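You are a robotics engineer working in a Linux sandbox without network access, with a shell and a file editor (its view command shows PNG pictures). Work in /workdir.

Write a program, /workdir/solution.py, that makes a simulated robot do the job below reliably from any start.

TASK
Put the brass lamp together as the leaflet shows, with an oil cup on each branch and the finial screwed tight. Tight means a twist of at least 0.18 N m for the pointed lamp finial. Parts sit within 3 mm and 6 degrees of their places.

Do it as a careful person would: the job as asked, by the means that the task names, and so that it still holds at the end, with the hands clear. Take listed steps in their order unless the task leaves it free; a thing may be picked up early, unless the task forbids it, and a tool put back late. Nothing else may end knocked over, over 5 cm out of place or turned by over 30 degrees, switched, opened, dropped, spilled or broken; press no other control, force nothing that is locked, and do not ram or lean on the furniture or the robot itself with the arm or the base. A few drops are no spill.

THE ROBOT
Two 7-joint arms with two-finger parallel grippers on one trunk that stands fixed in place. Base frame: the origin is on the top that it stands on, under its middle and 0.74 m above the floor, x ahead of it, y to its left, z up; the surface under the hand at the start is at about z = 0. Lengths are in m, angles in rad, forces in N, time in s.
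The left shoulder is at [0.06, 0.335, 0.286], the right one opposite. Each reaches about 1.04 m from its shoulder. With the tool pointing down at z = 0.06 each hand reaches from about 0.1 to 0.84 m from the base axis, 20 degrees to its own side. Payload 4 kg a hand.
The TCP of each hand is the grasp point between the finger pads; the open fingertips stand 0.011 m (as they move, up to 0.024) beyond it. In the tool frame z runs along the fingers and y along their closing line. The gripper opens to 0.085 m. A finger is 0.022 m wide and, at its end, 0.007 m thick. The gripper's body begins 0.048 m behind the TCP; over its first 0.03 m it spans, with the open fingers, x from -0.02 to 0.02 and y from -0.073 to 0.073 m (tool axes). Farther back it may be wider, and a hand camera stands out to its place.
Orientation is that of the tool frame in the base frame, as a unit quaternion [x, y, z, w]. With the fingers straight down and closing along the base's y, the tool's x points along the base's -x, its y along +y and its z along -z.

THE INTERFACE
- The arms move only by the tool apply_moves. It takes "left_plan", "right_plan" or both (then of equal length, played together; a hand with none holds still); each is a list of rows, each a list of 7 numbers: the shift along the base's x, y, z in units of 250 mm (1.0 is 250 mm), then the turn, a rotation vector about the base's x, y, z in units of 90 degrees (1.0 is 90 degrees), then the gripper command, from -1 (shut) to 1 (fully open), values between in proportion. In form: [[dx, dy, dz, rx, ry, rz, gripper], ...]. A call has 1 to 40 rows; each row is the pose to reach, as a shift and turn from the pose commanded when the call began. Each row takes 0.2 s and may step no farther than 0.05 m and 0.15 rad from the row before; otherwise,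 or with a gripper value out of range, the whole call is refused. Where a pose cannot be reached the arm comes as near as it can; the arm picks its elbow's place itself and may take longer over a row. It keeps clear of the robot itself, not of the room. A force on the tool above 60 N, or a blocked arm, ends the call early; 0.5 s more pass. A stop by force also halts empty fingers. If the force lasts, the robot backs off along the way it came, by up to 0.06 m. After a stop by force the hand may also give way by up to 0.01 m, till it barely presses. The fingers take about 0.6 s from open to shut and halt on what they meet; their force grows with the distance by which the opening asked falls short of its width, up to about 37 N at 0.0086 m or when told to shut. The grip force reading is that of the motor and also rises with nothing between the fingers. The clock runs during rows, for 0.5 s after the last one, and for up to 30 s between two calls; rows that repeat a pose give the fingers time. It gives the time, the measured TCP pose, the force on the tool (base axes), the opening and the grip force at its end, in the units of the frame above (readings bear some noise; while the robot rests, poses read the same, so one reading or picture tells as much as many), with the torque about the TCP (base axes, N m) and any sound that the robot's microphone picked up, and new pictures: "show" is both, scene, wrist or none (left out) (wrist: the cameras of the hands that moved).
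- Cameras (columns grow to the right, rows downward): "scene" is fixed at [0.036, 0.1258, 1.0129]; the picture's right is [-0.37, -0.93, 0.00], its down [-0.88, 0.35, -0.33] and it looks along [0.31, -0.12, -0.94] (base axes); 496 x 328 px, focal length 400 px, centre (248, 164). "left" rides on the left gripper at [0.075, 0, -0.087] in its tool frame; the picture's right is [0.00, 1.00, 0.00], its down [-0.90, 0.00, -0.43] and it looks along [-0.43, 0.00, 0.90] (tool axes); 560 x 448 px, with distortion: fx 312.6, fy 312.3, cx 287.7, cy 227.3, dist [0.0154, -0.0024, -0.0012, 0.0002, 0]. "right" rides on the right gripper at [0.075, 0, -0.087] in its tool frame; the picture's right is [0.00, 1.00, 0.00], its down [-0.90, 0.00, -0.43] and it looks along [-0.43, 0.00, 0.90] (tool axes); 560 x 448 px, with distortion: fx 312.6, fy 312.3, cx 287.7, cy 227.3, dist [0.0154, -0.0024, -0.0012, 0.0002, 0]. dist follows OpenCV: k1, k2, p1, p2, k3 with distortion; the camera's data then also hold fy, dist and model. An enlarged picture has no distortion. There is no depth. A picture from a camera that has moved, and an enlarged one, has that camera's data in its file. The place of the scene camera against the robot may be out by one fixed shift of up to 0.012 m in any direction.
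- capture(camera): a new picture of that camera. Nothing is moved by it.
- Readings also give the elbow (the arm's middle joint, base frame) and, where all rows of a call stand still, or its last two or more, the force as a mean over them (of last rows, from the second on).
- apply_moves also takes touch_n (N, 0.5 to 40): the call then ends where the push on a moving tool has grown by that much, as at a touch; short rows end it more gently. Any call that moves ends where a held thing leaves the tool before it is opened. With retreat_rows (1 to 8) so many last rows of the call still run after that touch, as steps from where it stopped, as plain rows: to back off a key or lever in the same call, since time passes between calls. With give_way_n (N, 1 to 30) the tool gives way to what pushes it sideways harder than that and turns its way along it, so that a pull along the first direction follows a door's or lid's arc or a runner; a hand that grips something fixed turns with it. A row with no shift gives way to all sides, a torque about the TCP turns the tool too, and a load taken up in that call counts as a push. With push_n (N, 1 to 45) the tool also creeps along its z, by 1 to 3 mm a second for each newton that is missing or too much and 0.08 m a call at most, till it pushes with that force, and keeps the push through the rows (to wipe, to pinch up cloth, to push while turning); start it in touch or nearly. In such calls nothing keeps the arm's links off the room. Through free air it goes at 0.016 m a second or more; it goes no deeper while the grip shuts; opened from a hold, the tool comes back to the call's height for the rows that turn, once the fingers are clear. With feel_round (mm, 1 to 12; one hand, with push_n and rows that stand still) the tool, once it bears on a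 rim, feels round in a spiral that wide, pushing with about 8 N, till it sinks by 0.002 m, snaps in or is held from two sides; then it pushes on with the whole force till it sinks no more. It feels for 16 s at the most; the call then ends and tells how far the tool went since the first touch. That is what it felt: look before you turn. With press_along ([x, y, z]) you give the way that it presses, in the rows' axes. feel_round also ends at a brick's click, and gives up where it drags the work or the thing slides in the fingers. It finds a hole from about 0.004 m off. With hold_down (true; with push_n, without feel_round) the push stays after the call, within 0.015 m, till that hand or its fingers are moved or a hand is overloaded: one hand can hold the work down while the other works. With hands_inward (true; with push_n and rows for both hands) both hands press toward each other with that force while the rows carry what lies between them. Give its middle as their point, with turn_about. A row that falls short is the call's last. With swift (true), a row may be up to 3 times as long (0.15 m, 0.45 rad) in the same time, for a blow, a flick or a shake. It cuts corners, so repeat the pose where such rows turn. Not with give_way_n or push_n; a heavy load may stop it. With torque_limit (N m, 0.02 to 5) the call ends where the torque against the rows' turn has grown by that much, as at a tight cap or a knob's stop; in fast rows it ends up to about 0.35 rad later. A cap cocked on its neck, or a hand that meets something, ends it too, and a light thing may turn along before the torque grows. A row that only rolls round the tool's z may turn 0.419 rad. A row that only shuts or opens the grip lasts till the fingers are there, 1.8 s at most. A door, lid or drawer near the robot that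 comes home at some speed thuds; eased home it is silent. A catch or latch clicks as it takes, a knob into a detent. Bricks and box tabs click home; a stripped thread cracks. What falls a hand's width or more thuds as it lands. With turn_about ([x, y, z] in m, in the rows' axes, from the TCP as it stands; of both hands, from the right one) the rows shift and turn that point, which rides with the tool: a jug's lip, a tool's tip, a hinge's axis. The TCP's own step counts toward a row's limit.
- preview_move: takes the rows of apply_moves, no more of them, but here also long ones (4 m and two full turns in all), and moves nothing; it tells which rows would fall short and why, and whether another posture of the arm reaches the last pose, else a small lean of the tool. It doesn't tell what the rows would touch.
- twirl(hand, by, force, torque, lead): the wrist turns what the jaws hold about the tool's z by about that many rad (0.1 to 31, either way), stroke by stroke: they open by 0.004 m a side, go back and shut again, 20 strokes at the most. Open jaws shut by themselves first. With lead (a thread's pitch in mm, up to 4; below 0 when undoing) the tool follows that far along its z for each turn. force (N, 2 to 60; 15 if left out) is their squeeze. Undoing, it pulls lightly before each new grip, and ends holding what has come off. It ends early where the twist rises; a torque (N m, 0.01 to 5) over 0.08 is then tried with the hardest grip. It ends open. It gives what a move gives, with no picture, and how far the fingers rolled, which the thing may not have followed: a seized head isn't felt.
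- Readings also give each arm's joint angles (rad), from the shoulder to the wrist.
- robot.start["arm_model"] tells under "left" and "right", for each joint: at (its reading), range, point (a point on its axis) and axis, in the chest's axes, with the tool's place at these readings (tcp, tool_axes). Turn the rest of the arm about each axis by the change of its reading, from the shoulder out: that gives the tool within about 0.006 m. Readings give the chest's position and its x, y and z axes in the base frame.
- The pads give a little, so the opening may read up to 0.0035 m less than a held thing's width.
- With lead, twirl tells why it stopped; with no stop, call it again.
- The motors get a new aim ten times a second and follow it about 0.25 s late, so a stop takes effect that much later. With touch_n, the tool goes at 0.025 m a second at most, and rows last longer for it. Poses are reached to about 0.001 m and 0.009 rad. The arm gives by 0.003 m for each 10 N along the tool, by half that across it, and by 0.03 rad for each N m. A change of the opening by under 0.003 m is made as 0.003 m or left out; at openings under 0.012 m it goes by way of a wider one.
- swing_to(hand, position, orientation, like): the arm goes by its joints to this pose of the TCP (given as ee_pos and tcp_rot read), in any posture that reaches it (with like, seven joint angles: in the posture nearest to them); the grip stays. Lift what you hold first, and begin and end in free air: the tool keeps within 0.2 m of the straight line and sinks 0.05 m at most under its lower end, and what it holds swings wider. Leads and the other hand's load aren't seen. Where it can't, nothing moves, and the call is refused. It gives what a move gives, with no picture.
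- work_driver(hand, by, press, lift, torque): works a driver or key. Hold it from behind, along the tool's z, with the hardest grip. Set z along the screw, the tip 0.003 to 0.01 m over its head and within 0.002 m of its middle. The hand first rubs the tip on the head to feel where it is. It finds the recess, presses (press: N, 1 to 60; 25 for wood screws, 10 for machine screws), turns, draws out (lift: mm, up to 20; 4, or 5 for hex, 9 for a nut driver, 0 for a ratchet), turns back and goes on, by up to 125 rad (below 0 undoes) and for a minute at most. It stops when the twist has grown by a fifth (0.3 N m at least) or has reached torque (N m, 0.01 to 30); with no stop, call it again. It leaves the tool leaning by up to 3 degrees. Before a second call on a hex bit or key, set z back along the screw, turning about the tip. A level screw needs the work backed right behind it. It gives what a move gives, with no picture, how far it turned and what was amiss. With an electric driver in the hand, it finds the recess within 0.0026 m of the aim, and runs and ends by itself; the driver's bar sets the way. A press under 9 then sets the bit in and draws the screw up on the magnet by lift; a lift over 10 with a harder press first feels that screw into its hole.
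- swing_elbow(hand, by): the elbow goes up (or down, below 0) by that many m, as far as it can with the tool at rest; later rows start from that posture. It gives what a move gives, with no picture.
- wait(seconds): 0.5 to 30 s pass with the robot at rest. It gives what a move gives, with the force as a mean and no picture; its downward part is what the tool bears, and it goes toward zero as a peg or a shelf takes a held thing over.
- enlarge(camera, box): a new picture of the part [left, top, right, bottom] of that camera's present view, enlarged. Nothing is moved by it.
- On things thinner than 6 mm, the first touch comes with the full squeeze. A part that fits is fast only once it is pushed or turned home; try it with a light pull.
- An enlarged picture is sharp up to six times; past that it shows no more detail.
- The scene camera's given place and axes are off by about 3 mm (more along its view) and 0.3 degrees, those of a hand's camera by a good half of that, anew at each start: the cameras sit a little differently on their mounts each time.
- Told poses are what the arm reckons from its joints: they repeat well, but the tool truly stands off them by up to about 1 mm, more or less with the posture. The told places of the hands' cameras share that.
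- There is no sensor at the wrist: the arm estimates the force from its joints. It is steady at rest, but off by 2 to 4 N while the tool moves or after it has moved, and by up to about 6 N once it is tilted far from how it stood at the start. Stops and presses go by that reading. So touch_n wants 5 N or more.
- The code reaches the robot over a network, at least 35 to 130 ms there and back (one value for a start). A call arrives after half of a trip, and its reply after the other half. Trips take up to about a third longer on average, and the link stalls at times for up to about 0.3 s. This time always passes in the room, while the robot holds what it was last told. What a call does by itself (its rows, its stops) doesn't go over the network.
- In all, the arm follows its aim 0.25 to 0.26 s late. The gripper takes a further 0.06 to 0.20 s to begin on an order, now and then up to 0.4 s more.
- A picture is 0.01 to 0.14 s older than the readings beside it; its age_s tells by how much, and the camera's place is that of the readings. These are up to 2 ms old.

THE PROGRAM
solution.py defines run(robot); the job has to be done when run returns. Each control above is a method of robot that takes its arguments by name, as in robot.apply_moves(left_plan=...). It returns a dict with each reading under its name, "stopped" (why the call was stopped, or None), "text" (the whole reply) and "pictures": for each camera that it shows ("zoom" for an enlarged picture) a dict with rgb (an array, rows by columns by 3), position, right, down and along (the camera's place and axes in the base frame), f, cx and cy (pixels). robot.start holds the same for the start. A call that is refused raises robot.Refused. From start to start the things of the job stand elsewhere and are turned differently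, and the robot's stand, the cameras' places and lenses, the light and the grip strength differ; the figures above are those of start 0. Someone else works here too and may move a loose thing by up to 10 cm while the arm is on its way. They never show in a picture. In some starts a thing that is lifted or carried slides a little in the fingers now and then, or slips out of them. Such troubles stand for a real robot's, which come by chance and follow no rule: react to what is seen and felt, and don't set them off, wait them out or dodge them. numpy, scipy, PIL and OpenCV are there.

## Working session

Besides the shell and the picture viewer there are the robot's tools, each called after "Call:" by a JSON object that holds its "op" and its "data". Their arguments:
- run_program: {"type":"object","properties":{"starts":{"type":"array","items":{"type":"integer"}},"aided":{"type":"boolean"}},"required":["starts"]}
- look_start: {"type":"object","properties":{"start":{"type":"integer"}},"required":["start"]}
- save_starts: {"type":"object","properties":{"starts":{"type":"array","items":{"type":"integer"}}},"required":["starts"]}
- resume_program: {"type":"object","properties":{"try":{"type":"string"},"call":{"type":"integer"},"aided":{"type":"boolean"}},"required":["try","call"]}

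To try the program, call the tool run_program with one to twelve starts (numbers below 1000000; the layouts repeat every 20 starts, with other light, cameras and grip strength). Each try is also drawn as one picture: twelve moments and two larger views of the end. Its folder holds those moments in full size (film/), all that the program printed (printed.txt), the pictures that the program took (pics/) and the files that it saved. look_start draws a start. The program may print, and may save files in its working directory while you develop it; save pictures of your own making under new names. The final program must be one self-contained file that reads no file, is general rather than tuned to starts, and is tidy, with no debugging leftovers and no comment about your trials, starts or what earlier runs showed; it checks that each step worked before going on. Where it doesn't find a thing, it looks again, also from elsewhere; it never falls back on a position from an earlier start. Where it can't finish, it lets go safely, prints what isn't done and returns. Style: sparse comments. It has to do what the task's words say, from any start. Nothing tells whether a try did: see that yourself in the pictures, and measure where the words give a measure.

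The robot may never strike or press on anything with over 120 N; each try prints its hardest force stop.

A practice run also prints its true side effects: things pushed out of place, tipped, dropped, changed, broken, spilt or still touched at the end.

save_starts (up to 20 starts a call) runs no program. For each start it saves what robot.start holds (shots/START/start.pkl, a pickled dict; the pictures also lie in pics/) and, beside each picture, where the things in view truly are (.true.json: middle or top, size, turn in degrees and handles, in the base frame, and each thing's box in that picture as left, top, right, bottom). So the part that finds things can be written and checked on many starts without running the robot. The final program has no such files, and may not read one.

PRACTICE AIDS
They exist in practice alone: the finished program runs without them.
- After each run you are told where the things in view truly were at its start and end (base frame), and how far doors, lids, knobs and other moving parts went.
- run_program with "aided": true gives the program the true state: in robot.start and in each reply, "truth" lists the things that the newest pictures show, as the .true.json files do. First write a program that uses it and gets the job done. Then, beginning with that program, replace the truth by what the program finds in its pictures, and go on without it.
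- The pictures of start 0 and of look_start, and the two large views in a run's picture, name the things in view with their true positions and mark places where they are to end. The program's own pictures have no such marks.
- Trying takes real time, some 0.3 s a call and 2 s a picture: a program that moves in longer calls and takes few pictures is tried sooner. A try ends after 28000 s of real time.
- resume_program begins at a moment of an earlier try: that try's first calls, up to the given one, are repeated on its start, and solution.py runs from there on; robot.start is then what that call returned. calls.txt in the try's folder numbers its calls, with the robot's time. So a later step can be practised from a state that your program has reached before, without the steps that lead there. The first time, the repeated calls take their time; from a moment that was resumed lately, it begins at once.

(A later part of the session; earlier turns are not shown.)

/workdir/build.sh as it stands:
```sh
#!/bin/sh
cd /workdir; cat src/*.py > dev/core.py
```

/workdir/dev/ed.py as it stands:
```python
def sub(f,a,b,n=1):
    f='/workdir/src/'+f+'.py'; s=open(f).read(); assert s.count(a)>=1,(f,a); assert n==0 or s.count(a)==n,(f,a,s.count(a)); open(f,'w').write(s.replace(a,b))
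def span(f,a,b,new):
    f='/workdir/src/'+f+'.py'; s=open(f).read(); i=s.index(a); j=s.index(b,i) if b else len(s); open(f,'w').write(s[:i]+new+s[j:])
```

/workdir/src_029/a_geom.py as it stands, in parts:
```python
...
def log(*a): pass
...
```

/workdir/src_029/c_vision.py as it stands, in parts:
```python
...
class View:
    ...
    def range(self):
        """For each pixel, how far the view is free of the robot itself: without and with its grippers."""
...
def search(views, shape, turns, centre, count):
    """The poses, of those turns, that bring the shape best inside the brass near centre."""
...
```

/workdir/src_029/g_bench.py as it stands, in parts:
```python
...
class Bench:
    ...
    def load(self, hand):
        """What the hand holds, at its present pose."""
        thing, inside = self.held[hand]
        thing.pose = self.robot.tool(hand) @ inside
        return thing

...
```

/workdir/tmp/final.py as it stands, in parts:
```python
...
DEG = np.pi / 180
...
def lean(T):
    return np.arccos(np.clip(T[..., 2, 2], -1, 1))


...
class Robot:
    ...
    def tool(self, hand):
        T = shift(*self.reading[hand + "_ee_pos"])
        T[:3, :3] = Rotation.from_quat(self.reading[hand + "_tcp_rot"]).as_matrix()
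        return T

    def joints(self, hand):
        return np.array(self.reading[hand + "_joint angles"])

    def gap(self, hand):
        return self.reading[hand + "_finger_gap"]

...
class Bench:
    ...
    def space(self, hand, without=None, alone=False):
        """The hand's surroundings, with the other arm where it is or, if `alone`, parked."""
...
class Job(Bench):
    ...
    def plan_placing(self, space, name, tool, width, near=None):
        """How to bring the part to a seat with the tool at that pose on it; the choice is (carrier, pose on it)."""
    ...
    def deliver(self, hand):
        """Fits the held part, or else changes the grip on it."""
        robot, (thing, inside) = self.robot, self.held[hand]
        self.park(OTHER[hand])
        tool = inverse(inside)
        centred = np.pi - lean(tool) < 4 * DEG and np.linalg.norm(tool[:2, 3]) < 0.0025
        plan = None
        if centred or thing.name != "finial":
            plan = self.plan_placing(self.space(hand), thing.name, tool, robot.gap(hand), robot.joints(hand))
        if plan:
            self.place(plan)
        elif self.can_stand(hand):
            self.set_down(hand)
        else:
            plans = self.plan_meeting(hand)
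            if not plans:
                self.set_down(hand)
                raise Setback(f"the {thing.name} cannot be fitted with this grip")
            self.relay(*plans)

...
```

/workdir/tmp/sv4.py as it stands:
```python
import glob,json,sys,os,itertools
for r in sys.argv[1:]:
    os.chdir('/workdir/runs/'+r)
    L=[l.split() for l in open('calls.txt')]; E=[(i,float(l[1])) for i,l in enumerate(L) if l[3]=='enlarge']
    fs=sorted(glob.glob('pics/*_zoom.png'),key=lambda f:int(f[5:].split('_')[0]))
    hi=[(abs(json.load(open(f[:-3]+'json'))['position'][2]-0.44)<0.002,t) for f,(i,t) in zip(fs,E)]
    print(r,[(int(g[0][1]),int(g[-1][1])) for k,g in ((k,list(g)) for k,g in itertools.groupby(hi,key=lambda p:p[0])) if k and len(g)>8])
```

Call:
{"op": "run_program", "data": {"starts": [54,55,57,59,68,73,76,78]}}

```text
start 54: the program ran to its end; ended at 1701 s after 1214 calls; force stops 0; side effects: none; picture: runs/029_start54/film.png
truly, at the start (base frame, m): lamp foot middle [0.357, 0.067, 0.097], turned -99.0 degrees; thick lamp stem middle [0.151, -0.121, 0.028], turned 112.0 degrees; five-slot lamp hub middle [0.118, -0.196, 0.01], turned 179.0 degrees; slim lamp stem middle [0.244, -0.138, 0.029], turned 6.0 degrees; wide oil bowl middle [0.248, -0.312, 0.014], turned -90.0 degrees; lamp branch middle [0.397, 0.405, 0.018], turned 131.0 degrees; small oil cup middle [0.295, -0.126, 0.018], turned 0.0 degrees; lamp branch middle [0.407, 0.34, 0.026], turned -4.0 degrees; small oil cup middle [0.134, -0.265, 0.014], turned -101.0 degrees; lamp branch middle [0.254, 0.428, 0.021], turned -173.0 degrees; small oil cup middle [0.333, -0.332, 0.018], turned -90.0 degrees; lamp branch middle [0.425, 0.223, 0.017], turned 85.0 degrees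; small oil cup middle [0.422, -0.171, 0.018], turned -159.0 degrees; lamp branch middle [0.331, 0.148, 0.009], turned 25.0 degrees; small oil cup middle [0.418, -0.302, 0.018], turned -90.0 degrees; pointed lamp finial middle [0.42, -0.051, 0.015], turned 136.0 degrees
truly, at the end (base frame, m): lamp foot middle [0.357, 0.067, 0.097], turned -99.0 degrees; five-slot lamp hub middle [0.356, 0.067, 0.102], turned -138.0 degrees; wide oil bowl middle [0.357, 0.067, 0.172], turned -15.0 degrees; lamp branch middle [0.362, 0.012, 0.113], turned -84.0 degrees; small oil cup middle [0.366, -0.018, 0.136], turned 7.0 degrees; lamp branch middle [0.411, 0.056, 0.113], turned -12.0 degrees; small oil cup middle [0.298, 0.13, 0.136], turned -74.0 degrees; lamp branch middle [0.318, 0.108, 0.113], turned 132.0 degrees; small oil cup middle [0.277, 0.031, 0.136], turned -111.0 degrees; lamp branch middle [0.305, 0.044, 0.113], turned -156.0 degrees; small oil cup middle [0.44, 0.05, 0.136], turned -109.0 degrees; lamp branch middle [0.383, 0.116, 0.113], turned 60.0 degrees; small oil cup middle [0.398, 0.142, 0.136], turned -105.0 degrees; pointed lamp finial middle [0.357, 0.067, 0.209], turned 34.0 degrees; yellow t-shirt middle [0.204, 0.817, 0.028], its own corners (two of the hem, then the upper outer ends) [[0.181, 0.766, 0.001], [0.126, 0.868, 0.002], [0.122, 0.861, 0.002], [0.251, 0.793, 0.001]], the middle of its top edge [0.262, 0.865, 0.005], 19% lying open
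Setback: the branch cannot be fitted with this grip.
Setback: the fingers missed the cup.
The lamp is together and the finial is tight.

start 55: the program ran to its end; ended at 1475 s after 1010 calls; force stops 0; side effects: none; picture: runs/029_start55/film.png
truly, at the start (base frame, m): lamp foot middle [0.34, 0.077, 0.097], turned 21.0 degrees; thick lamp stem middle [0.222, -0.126, 0.032], turned 71.0 degrees; five-slot lamp hub middle [0.248, -0.212, 0.014], turned -90.0 degrees; slim lamp stem middle [0.351, -0.177, 0.029], turned -98.0 degrees; wide oil bowl middle [0.248, -0.312, 0.014], turned -90.0 degrees; lamp branch middle [0.232, 0.454, 0.019], turned -110.0 degrees; small oil cup middle [0.114, -0.169, 0.014], turned -149.0 degrees; lamp branch middle [0.203, 0.199, 0.026], turned -13.0 degrees; small oil cup middle [0.333, -0.262, 0.018], turned -90.0 degrees; lamp branch middle [0.415, 0.22, 0.018], turned -2.0 degrees; small oil cup middle [0.333, -0.332, 0.018], turned -90.0 degrees; lamp branch middle [0.383, 0.356, 0.021], turned -79.0 degrees; small oil cup middle [0.394, -0.123, 0.018], turned 73.0 degrees; lamp branch middle [0.216, 0.305, 0.014], turned -31.0 degrees; small oil cup middle [0.404, -0.21, 0.018], turned 20.0 degrees; pointed lamp finial middle [0.35, -0.045, 0.015], turned 10.0 degrees
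truly, at the end (base frame, m): lamp foot middle [0.341, 0.077, 0.097], turned 21.0 degrees; five-slot lamp hub middle [0.341, 0.077, 0.102], turned -97.0 degrees; wide oil bowl middle [0.34, 0.077, 0.172], turned -91.0 degrees; lamp branch middle [0.317, 0.026, 0.113], turned -115.0 degrees; small oil cup middle [0.255, 0.086, 0.136], turned -124.0 degrees; lamp branch middle [0.33, 0.132, 0.113], turned 101.0 degrees; small oil cup middle [0.324, 0.162, 0.136], turned -33.0 degrees; lamp branch middle [0.382, 0.039, 0.113], turned -43.0 degrees; small oil cup middle [0.305, -0.001, 0.136], turned -100.0 degrees; lamp branch middle [0.285, 0.083, 0.113], turned 173.0 degrees; small oil cup middle [0.416, 0.119, 0.136], turned 73.0 degrees; lamp branch middle [0.389, 0.104, 0.113], turned 29.0 degrees; small oil cup middle [0.404, 0.019, 0.136], turned 39.0 degrees; pointed lamp finial middle [0.341, 0.077, 0.209], turned -105.0 degrees; yellow t-shirt middle [0.204, 0.817, 0.028], its own corners (two of the hem, then the upper outer ends) [[0.181, 0.766, 0.001], [0.126, 0.868, 0.002], [0.122, 0.861, 0.002], [0.251, 0.793, 0.001]], the middle of its top edge [0.262, 0.865, 0.005], 19% lying open
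Setback: the finial cannot be fitted with this grip.
The lamp is together and the finial is tight.

start 57: the program ran to its end; ended at 1381 s after 946 calls; force stops 0; side effects: none; picture: runs/029_start57/film.png
truly, at the start (base frame, m): lamp foot middle [0.276, 0.073, 0.097], turned -168.0 degrees; thick lamp stem middle [0.14, -0.249, 0.028], turned 173.0 degrees; five-slot lamp hub middle [0.248, -0.212, 0.014], turned -90.0 degrees; slim lamp stem middle [0.371, -0.117, 0.029], turned -168.0 degrees; wide oil bowl middle [0.248, -0.312, 0.014], turned -90.0 degrees; lamp branch middle [0.39, 0.446, 0.024], turned -94.0 degrees; small oil cup middle [0.264, -0.129, 0.018], turned 57.0 degrees; lamp branch middle [0.311, 0.411, 0.035], turned 175.0 degrees; small oil cup middle [0.121, -0.138, 0.014], turned 140.0 degrees; lamp branch middle [0.2, 0.295, 0.012], turned -141.0 degrees; small oil cup middle [0.333, -0.332, 0.018], turned -90.0 degrees; lamp branch middle [0.398, 0.257, 0.014], turned 141.0 degrees; small oil cup middle [0.428, -0.241, 0.018], turned -161.0 degrees; lamp branch middle [0.296, 0.322, 0.021], turned -113.0 degrees; small oil cup middle [0.411, -0.057, 0.014], turned -98.0 degrees; pointed lamp finial middle [0.431, -0.303, 0.019], turned 111.0 degrees
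truly, at the end (base frame, m): lamp foot middle [0.276, 0.073, 0.097], turned -168.0 degrees; five-slot lamp hub middle [0.275, 0.073, 0.102], turned -95.0 degrees; slim lamp stem middle [0.275, 0.073, 0.137], turned -152.0 degrees; wide oil bowl middle [0.275, 0.074, 0.172], turned -103.0 degrees; lamp branch middle [0.254, 0.021, 0.113], turned -113.0 degrees; small oil cup middle [0.189, 0.079, 0.136], turned 66.0 degrees; lamp branch middle [0.323, 0.102, 0.113], turned 31.0 degrees; small oil cup middle [0.256, 0.157, 0.136], turned 133.0 degrees; lamp branch middle [0.22, 0.077, 0.113], turned 175.0 degrees; small oil cup middle [0.242, -0.007, 0.136], turned -97.0 degrees; lamp branch middle [0.263, 0.127, 0.113], turned 103.0 degrees; small oil cup middle [0.341, 0.016, 0.136], turned -142.0 degrees; lamp branch middle [0.318, 0.036, 0.113], turned -41.0 degrees; small oil cup middle [0.349, 0.117, 0.136], turned -85.0 degrees; pointed lamp finial middle [0.276, 0.073, 0.209], turned 88.0 degrees; yellow t-shirt middle [0.204, 0.817, 0.028], its own corners (two of the hem, then the upper outer ends) [[0.181, 0.766, 0.001], [0.126, 0.868, 0.002], [0.122, 0.861, 0.002], [0.251, 0.793, 0.001]], the middle of its top edge [0.262, 0.865, 0.005], 19% lying open
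The lamp is together and the finial is tight.

start 59: the program ran to its end; ended at 1777 s after 1310 calls; force stops 0; side effects: none; picture: runs/029_start59/film.png
truly, at the start (base frame, m): lamp foot middle [0.298, 0.096, 0.097], turned 149.0 degrees; thick lamp stem middle [0.055, -0.082, 0.028], turned 38.0 degrees; five-slot lamp hub middle [0.094, -0.204, 0.01], turned -138.0 degrees; slim lamp stem middle [0.212, -0.079, 0.029], turned 160.0 degrees; wide oil bowl middle [0.198, -0.262, 0.014], turned -90.0 degrees; lamp branch middle [0.155, 0.449, 0.013], turned 159.0 degrees; small oil cup middle [0.283, -0.142, 0.018], turned -90.0 degrees; lamp branch middle [0.217, 0.35, 0.021], turned -57.0 degrees; small oil cup middle [0.283, -0.212, 0.018], turned -90.0 degrees; lamp branch middle [0.371, 0.411, 0.012], turned -43.0 degrees; small oil cup middle [0.283, -0.282, 0.018], turned -90.0 degrees; lamp branch middle [0.352, 0.267, 0.019], turned 143.0 degrees; small oil cup middle [0.354, -0.127, 0.018], turned 3.0 degrees; lamp branch middle [0.251, 0.266, 0.035], turned 179.0 degrees; small oil cup middle [0.368, -0.252, 0.018], turned -90.0 degrees; pointed lamp finial middle [0.312, -0.045, 0.019], turned -162.0 degrees
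truly, at the end (base frame, m): lamp foot middle [0.298, 0.096, 0.097], turned 149.0 degrees; thick lamp stem middle [0.298, 0.097, 0.064], turned 88.0 degrees; five-slot lamp hub middle [0.297, 0.097, 0.102], turned -140.0 degrees; slim lamp stem middle [0.298, 0.096, 0.137], turned -153.0 degrees; wide oil bowl middle [0.298, 0.096, 0.172], turned -74.0 degrees; lamp branch middle [0.327, 0.144, 0.113], turned 58.0 degrees; small oil cup middle [0.343, 0.17, 0.136], turned -32.0 degrees; lamp branch middle [0.302, 0.041, 0.113], turned -86.0 degrees; small oil cup middle [0.305, 0.011, 0.136], turned -55.0 degrees; lamp branch middle [0.352, 0.083, 0.113], turned -14.0 degrees; small oil cup middle [0.242, 0.163, 0.136], turned -139.0 degrees; lamp branch middle [0.261, 0.139, 0.113], turned 130.0 degrees; small oil cup middle [0.381, 0.076, 0.136], turned 16.0 degrees; lamp branch middle [0.246, 0.076, 0.113], turned -158.0 degrees; small oil cup middle [0.218, 0.065, 0.136], turned -173.0 degrees; pointed lamp finial middle [0.298, 0.096, 0.209], turned 34.0 degrees
Setback: the fingers missed the hub.
Setback: the left hand fell short of its goal (the held thing left the tool).
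Setback: the branch has slipped out of the left hand.
Setback: it is unclear what the right hand holds.
The lamp is together and the finial is tight.

start 68: the program ran to its end; ended at 2645 s after 1835 calls; force stops 0; side effects: none; picture: runs/029_start68/film.png
truly, at the start (base frame, m): lamp foot middle [0.374, 0.072, 0.097], turned 102.0 degrees; thick lamp stem middle [0.28, -0.139, 0.032], turned -84.0 degrees; five-slot lamp hub middle [0.236, -0.214, 0.014], turned -102.0 degrees; slim lamp stem middle [0.362, -0.126, 0.029], turned 139.0 degrees; wide oil bowl middle [0.248, -0.312, 0.014], turned -90.0 degrees; lamp branch middle [0.193, 0.197, 0.009], turned -39.0 degrees; small oil cup middle [0.361, -0.187, 0.018], turned 81.0 degrees; lamp branch middle [0.409, 0.47, 0.009], turned 135.0 degrees; small oil cup middle [0.129, -0.182, 0.014], turned -59.0 degrees; lamp branch middle [0.207, 0.352, 0.018], turned 176.0 degrees; small oil cup middle [0.333, -0.332, 0.018], turned -90.0 degrees; lamp branch middle [0.302, 0.285, 0.035], turned 179.0 degrees; small oil cup middle [0.433, -0.232, 0.018], turned 57.0 degrees; lamp branch middle [0.216, 0.428, 0.027], turned 117.0 degrees; small oil cup middle [0.393, -0.31, 0.018], turned 179.0 degrees; pointed lamp finial middle [0.425, -0.149, 0.019], turned -62.0 degrees
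truly, at the end (base frame, m): lamp foot middle [0.374, 0.072, 0.097], turned 102.0 degrees; five-slot lamp hub middle [0.373, 0.072, 0.102], turned -126.0 degrees; slim lamp stem middle [0.373, 0.072, 0.137], turned 138.0 degrees; wide oil bowl middle [0.374, 0.072, 0.172], turned -46.0 degrees; lamp branch middle [0.39, 0.019, 0.113], turned -72.0 degrees; small oil cup middle [0.46, 0.071, 0.136], turned 123.0 degrees; lamp branch middle [0.429, 0.071, 0.113], turned 0.0 degrees; small oil cup middle [0.304, 0.123, 0.136], turned -33.0 degrees; lamp branch middle [0.391, 0.125, 0.113], turned 72.0 degrees; small oil cup middle [0.304, 0.022, 0.136], turned -84.0 degrees; lamp branch middle [0.329, 0.105, 0.113], turned 144.0 degrees; small oil cup middle [0.401, 0.153, 0.136], turned 113.0 degrees; lamp branch middle [0.328, 0.04, 0.113], turned -144.0 degrees; small oil cup middle [0.399, -0.01, 0.136], turned -147.0 degrees; pointed lamp finial middle [0.374, 0.072, 0.209], turned 28.0 degrees; yellow t-shirt middle [0.204, 0.817, 0.028], its own corners (two of the hem, then the upper outer ends) [[0.181, 0.766, 0.001], [0.126, 0.868, 0.002], [0.122, 0.861, 0.002], [0.251, 0.793, 0.001]], the middle of its top edge [0.262, 0.865, 0.005], 19% lying open
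Setback: the lamp is not where it was.
Setback: the right hand fell short of its goal (the held thing left the tool).
Setback: the branch has slipped out of the right hand.
Setback: the lamp is not where it was.
Setback: the branch cannot be fitted with this grip.
Setback: the branch cannot be fitted with this grip.
Setback: the fingers missed the finial.
The lamp is together and the finial is tight.

start 73: the program ran to its end; ended at 1472 s after 1002 calls; force stops 0; side effects: none; picture: runs/029_start73/film.png
truly, at the start (base frame, m): lamp foot middle [0.301, -0.164, 0.097], turned -143.0 degrees; thick lamp stem middle [0.195, -0.497, 0.032], turned -96.0 degrees; slim lamp stem middle [0.232, -0.43, 0.029], turned 10.0 degrees; wide oil bowl middle [0.198, -0.562, 0.014], turned -90.0 degrees; lamp branch middle [0.186, 0.086, 0.021], turned -91.0 degrees; small oil cup middle [0.305, -0.47, 0.018], turned 58.0 degrees; lamp branch middle [0.24, 0.066, 0.013], turned -97.0 degrees; lamp branch middle [0.175, 0.21, 0.018], turned 120.0 degrees; small oil cup middle [0.283, -0.582, 0.018], turned -90.0 degrees; lamp branch middle [0.343, -0.014, 0.021], turned -82.0 degrees; small oil cup middle [0.243, -0.309, 0.014], turned -103.0 degrees; lamp branch middle [0.359, 0.076, 0.019], turned 162.0 degrees; small oil cup middle [0.39, -0.562, 0.018], turned 155.0 degrees; pointed lamp finial middle [0.189, -0.307, 0.015], turned -13.0 degrees; lamp leaflet middle [0.54, -0.323, 0.133], turned -93.0 degrees; brass parts tray middle [0.283, -0.472, 0.007], turned -90.0 degrees
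truly, at the end (base frame, m): lamp foot middle [0.301, -0.164, 0.097], turned -143.0 degrees; thick lamp stem middle [0.301, -0.164, 0.064], turned -120.0 degrees; five-slot lamp hub middle [0.3, -0.164, 0.102], turned 118.0 degrees; slim lamp stem middle [0.301, -0.164, 0.137], turned 10.0 degrees; wide oil bowl middle [0.301, -0.164, 0.172], turned -105.0 degrees; lamp branch middle [0.35, -0.138, 0.113], turned 28.0 degrees; small oil cup middle [0.377, -0.123, 0.136], turned 85.0 degrees; lamp branch middle [0.276, -0.214, 0.113], turned -116.0 degrees; small oil cup middle [0.285, -0.079, 0.136], turned -145.0 degrees; lamp branch middle [0.245, -0.156, 0.113], turned 172.0 degrees; small oil cup middle [0.262, -0.241, 0.136], turned -100.0 degrees; lamp branch middle [0.34, -0.203, 0.113], turned -44.0 degrees; small oil cup middle [0.215, -0.152, 0.136], turned -95.0 degrees; lamp branch middle [0.29, -0.109, 0.113], turned 100.0 degrees; small oil cup middle [0.362, -0.224, 0.136], turned -170.0 degrees; pointed lamp finial middle [0.301, -0.164, 0.209], turned -131.0 degrees
Setback: the finial cannot be fitted with this grip.
The lamp is together and the finial is tight.

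start 76: the program ran to its end; ended at 1767 s after 1251 calls; force stops 0; side effects: none; picture: runs/029_start76/film.png
truly, at the start (base frame, m): lamp foot middle [0.343, 0.072, 0.097], turned 28.0 degrees; thick lamp stem middle [0.319, -0.112, 0.032], turned 179.0 degrees; five-slot lamp hub middle [0.104, -0.195, 0.01], turned 29.0 degrees; slim lamp stem middle [0.108, -0.115, 0.025], turned -129.0 degrees; wide oil bowl middle [0.248, -0.312, 0.014], turned -90.0 degrees; lamp branch middle [0.265, 0.222, 0.021], turned 0.0 degrees; small oil cup middle [0.22, -0.228, 0.018], turned 155.0 degrees; lamp branch middle [0.405, 0.371, 0.021], turned 97.0 degrees; small oil cup middle [0.33, -0.203, 0.018], turned 36.0 degrees; lamp branch middle [0.26, 0.287, 0.021], turned -158.0 degrees; small oil cup middle [0.333, -0.332, 0.018], turned -90.0 degrees; lamp branch middle [0.422, 0.206, 0.013], turned 37.0 degrees; small oil cup middle [0.418, -0.212, 0.018], turned -90.0 degrees; lamp branch middle [0.249, 0.443, 0.017], turned 68.0 degrees; small oil cup middle [0.435, -0.277, 0.018], turned 161.0 degrees; pointed lamp finial middle [0.378, -0.129, 0.019], turned 96.0 degrees
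truly, at the end (base frame, m): lamp foot middle [0.343, 0.072, 0.097], turned 28.0 degrees; thick lamp stem middle [0.343, 0.073, 0.064], turned -180.0 degrees; five-slot lamp hub middle [0.342, 0.072, 0.102], turned 50.0 degrees; wide oil bowl middle [0.343, 0.072, 0.172], turned -17.0 degrees; lamp branch middle [0.322, 0.02, 0.113], turned -112.0 degrees; small oil cup middle [0.32, 0.155, 0.136], turned -143.0 degrees; lamp branch middle [0.389, 0.102, 0.113], turned 32.0 degrees; small oil cup middle [0.256, 0.078, 0.136], turned 29.0 degrees; lamp branch middle [0.287, 0.076, 0.113], turned 176.0 degrees; small oil cup middle [0.415, 0.118, 0.136], turned 18.0 degrees; lamp branch middle [0.328, 0.126, 0.113], turned 104.0 degrees; small oil cup middle [0.311, -0.008, 0.136], turned -82.0 degrees; lamp branch middle [0.385, 0.037, 0.113], turned -40.0 degrees; small oil cup middle [0.408, 0.018, 0.136], turned 164.0 degrees; pointed lamp finial middle [0.343, 0.072, 0.209], turned 21.0 degrees
Setback: the branch cannot be fitted with this grip.
Setback: the branch cannot be fitted with this grip.
The lamp is together and the finial is tight.

start 78: the program ran to its end; ended at 1466 s after 1088 calls; force stops 0; side effects: none; picture: runs/029_start78/film.png
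truly, at the start (base frame, m): lamp foot middle [0.302, 0.07, 0.097], turned 60.0 degrees; five-slot lamp hub middle [0.248, -0.212, 0.014], turned -90.0 degrees; slim lamp stem middle [0.317, -0.25, 0.029], turned -2.0 degrees; wide oil bowl middle [0.248, -0.312, 0.014], turned -90.0 degrees; lamp branch middle [0.292, 0.457, 0.035], turned -174.0 degrees; small oil cup middle [0.233, -0.138, 0.018], turned -90.0 degrees; lamp branch middle [0.281, 0.365, 0.021], turned -108.0 degrees; small oil cup middle [0.166, -0.208, 0.014], turned 17.0 degrees; lamp branch middle [0.409, 0.342, 0.014], turned 160.0 degrees; small oil cup middle [0.333, -0.332, 0.018], turned -90.0 degrees; lamp branch middle [0.223, 0.358, 0.021], turned -79.0 degrees; small oil cup middle [0.443, -0.264, 0.018], turned 175.0 degrees; lamp branch middle [0.41, 0.399, 0.013], turned 26.0 degrees; small oil cup middle [0.387, -0.291, 0.018], turned 0.0 degrees; pointed lamp finial middle [0.429, -0.097, 0.019], turned -16.0 degrees; brass parts tray middle [0.333, -0.222, 0.007], turned -90.0 degrees
truly, at the end (base frame, m): lamp foot middle [0.213, 0.097, 0.097], turned 62.0 degrees; thick lamp stem middle [0.213, 0.097, 0.064], turned 111.0 degrees; five-slot lamp hub middle [0.213, 0.097, 0.102], turned -82.0 degrees; slim lamp stem middle [0.213, 0.096, 0.137], turned -66.0 degrees; wide oil bowl middle [0.213, 0.097, 0.172], turned -122.0 degrees; lamp branch middle [0.253, 0.136, 0.113], turned 44.0 degrees; small oil cup middle [0.275, 0.158, 0.136], turned -121.0 degrees; lamp branch middle [0.203, 0.043, 0.113], turned -100.0 degrees; small oil cup middle [0.176, 0.175, 0.136], turned -24.0 degrees; lamp branch middle [0.189, 0.148, 0.113], turned 116.0 degrees; small oil cup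 middle [0.128, 0.086, 0.136], turned -112.0 degrees; lamp branch middle [0.262, 0.071, 0.113], turned -28.0 degrees; small oil cup middle [0.289, 0.056, 0.136], turned -118.0 degrees; lamp branch middle [0.158, 0.09, 0.113], turned -172.0 degrees; small oil cup middle [0.198, 0.013, 0.136], turned 34.0 degrees; pointed lamp finial middle [0.213, 0.097, 0.209], turned 42.0 degrees
Setback: the left hand fell short of its goal (the held thing left the tool).
Setback: the thick stem has slipped out of the left hand.
Setback: the part has slid in the fingers.
The lamp is together and the finial is tight.
```

```bash
cd /workdir && python tmp/sv4.py 029_start68 2>&1 | tail; python - <<'E'
import json,glob,numpy as np,cv2
d='runs/029_start68'
L=[l.split() for l in open(d+'/calls.txt')]
E=[int(l[0]) for l in L if l[-1]=='enlarge']; T={int(l[0]):l[1] for l in L}
fs=sorted(glob.glob(d+'/pics/*_zoom.png'),key=lambda f:int(f.split('/')[-1].split('_')[0]))
P=dict(zip(E,fs)); J={n:json.load(open(P[n][:-3]+'json')) for n in E}
wide=[n for n in E if J[n]['f']<330]
starts=[n for a,n in zip([-99]+wide,wide) if n-a>25]; print(starts,[T[n] for n in starts])
ims=[]
for s in starts[1:4]:
    for n in [n for n in E if n<s][-10:]:
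        im=cv2.resize(cv2.imread(P[n]),(300,240),interpolation=cv2.INTER_AREA); cv2.putText(im,f'{n} {T[n]}',(4,16),0,.5,(0,255,0),1); ims.append(im)
cv2.imwrite('tmp/a.png',np.vstack([np.hstack(ims[i:i+5]) for i in range(0,len(ims),5)]))
E
```

```text
029_start68 [(22, 139), (420, 566), (623, 774), (867, 999), (1177, 1313), (1479, 1618), (2201, 2326)]
[15, 313, 468, 638, 863, 1078, 1450, 1658] ['22.7', '420.3', '623.6', '867.6', '1177.2', '1479.0', '1932.9', '2201.8']
```

View /workdir/tmp/a.png

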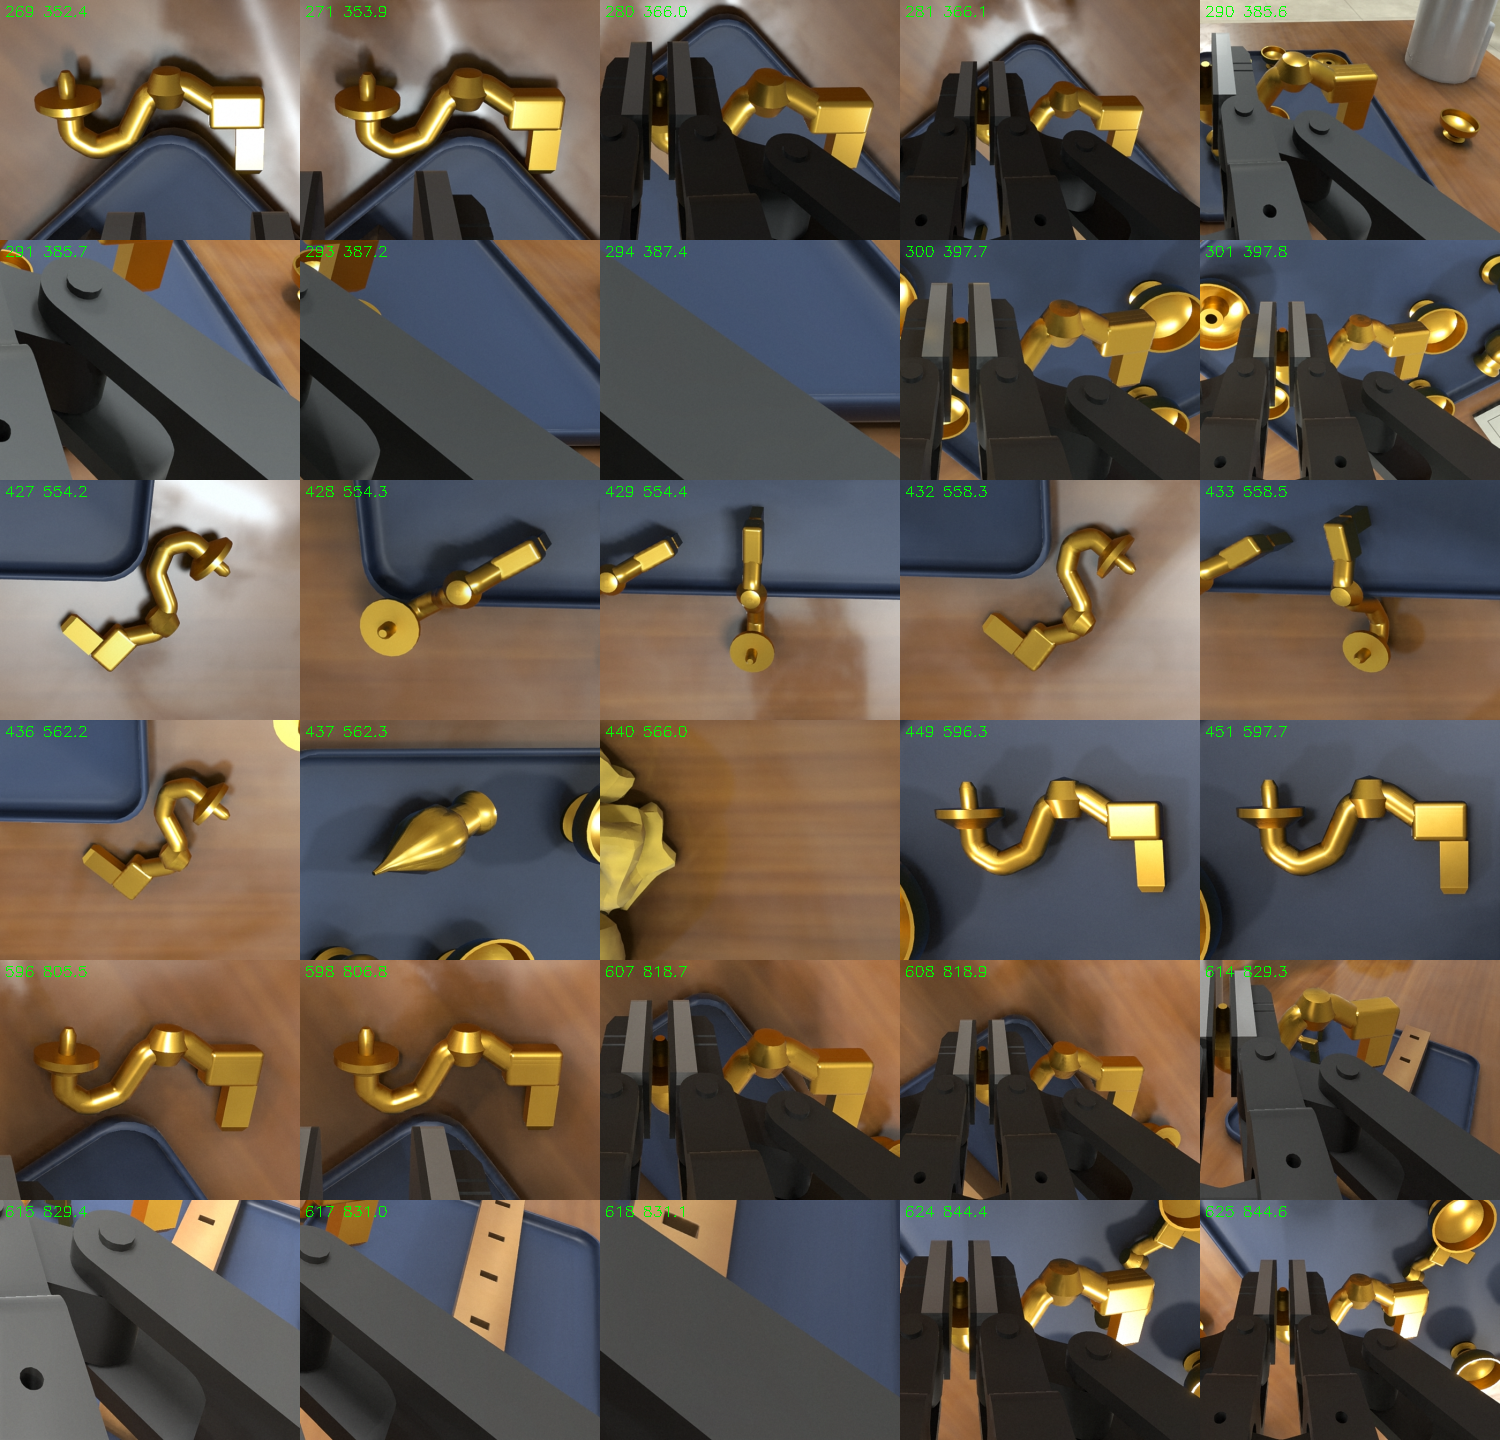

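```bash
cd /workdir && python - <<'E'
import glob,re,numpy as np
R={}
for f in sorted(glob.glob('runs/02[1-3]_*/log.txt')):
    L=open(f).read().splitlines()
    for i,l in enumerate(L):
        m=re.search(r'\] place (.*?) (left|right) (\S+) (\S+) (\S+)',l)
        if m:
            end=next((x for x in L[i+1:] if '] placed' in x or 'SETBACK' in x),'')
            R.setdefault(m[1],[]).append(float(m[5]))
            if float(m[5])>52: print(f.split('/')[1],l[:70],'->',end.split('] ')[1][:50])
for k,v in R.items(): print(k,len(v),np.percentile(v,[0,50,90,100]).round(0))
E
grep -n "def lean" -A4 src/a_geom.py; cat dev/mk.sh; wc -l dev/mock.py
```

```text
022_start10 [965 1305s 1165r] place branch right 2.955 0.032 58.35 [ 1.26  0.84 -0 -> placed branch 0.6521 [0.305 0.157 0.146
thick stem 24 [29. 40. 40. 40.]
hub 23 [30. 30. 32. 40.]
branch 119 [ 0. 10. 20. 58.]
cup 94 [ 0. 10. 20. 50.]
slim stem 18 [ 0. 10. 23. 30.]
bowl 19 [ 0. 10. 30. 30.]
finial 18 [0. 0. 1. 1.]
91:def lean(T):
92-    return np.arccos(np.clip(T[..., 2, 2], -1, 1))
93-
94-
95-def heading(T):
#!/bin/sh
# mk.sh from to : mock runs on two cores
cd /workdir; export OMP_NUM_THREADS=1 OPENBLAS_NUM_THREADS=1
seq $1 $2 | xargs -P2 -n2 python dev/mock.py > tmp/m.txt 2>&1
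91 dev/mock.py
```

```bash
cd /workdir && python - <<'E'
import sys; sys.path.insert(0,'dev')
from ed import *
sub('h_job','''        centred = np.pi - lean(tool) < 4 * DEG and np.linalg.norm(tool[:2, 3]) < 0.0025
        plan = None
        if centred or thing.name != "finial":
            plan = self.plan_placing(self.space(hand), thing.name, tool, robot.gap(hand), robot.joints(hand))
''','''        tilt, aside = np.pi - lean(tool), np.linalg.norm(tool[:2, 3])
        fitting = tilt < 4 * DEG and aside < 0.0025 if thing.name == "finial" else tilt < 65 * DEG
        plan = fitting and self.plan_placing(self.space(hand), thing.name, tool, robot.gap(hand), robot.joints(hand))
''')
E
./build.sh; python dev/final.py tmp/solution_030.py; diff tmp/solution_029.py tmp/solution_030.py; time sh dev/mk.sh 0 3; cut -c1-200 tmp/m.txt | tail -12
```

```text
unused arg plan_picking _ 1497
1920 lines
1828,1831c1828,1830
<         centred = np.pi - lean(tool) < 4 * DEG and np.linalg.norm(tool[:2, 3]) < 0.0025
<         plan = None
<         if centred or thing.name != "finial":
<             plan = self.plan_placing(self.space(hand), thing.name, tool, robot.gap(hand), robot.joints(hand))
---
>         tilt, aside = np.pi - lean(tool), np.linalg.norm(tool[:2, 3])
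>         fitting = tilt < 4 * DEG and aside < 0.0025 if thing.name == "finial" else tilt < 65 * DEG
>         plan = fitting and self.plan_placing(self.space(hand), thing.name, tool, robot.gap(hand), robot.joints(hand))
Setback: the branch cannot be fitted with this grip.
Setback: the branch cannot be fitted with this grip.
Setback: the branch has slipped out of the right hand.
Setback: the branch has slipped out of the left hand.
Setback: the branch has slipped out of the right hand.
0 OK 144s sw121 huL1 brR3 relay brL1 rest !branch cannot be fitted with t@deliver brL1 rest !branch cannot be fitted with t@deliver brR3 relay brL2 relay brL5 relay !branch~@deliver brL4 relay !branch
Setback: the hub has slipped out of the left hand.
3 OK 75s sw75 huL1 !hub~lef@fetch huR1 brL4 relay brR3 relay brL4 relay brL2 relay cuR0 slR0 boR0 fiL2 rest fiR1
Setback: the branch has slipped out of the left hand.
Setback: the bowl has slipped out of the right hand.
Setback: the finial has slipped out of the right hand.
1 OK 117s sw99 thR1 huR0 brR1 relay brL4 relay brL7 !branch~@fetch brL4 relay brL1 relay brL1 relay cuR0 cuR1 slR0 boR0 !bowl~ri@fetch boR0 fiR1 rest fiR1 !finial~@fetch fiR1 rest fiR1
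real	4m21.390s
user	7m14.044s
sys	0m2.230s
```

```bash
cd /workdir && grep -v Setback tmp/m.txt | cut -c1-24; cp tmp/solution_030.py solution.py && python -c "import solution" && rm -rf __pycache__ && md5sum solution.py && cp -r src src_030
```

```text
2 OK 102s sw99 huR0 brR2
0 OK 144s sw121 huL1 brR
3 OK 75s sw75 huL1 !hub~
1 OK 117s sw99 thR1 huR0
0867da4a12f0883e84a176eed5bf69ef  solution.py
```

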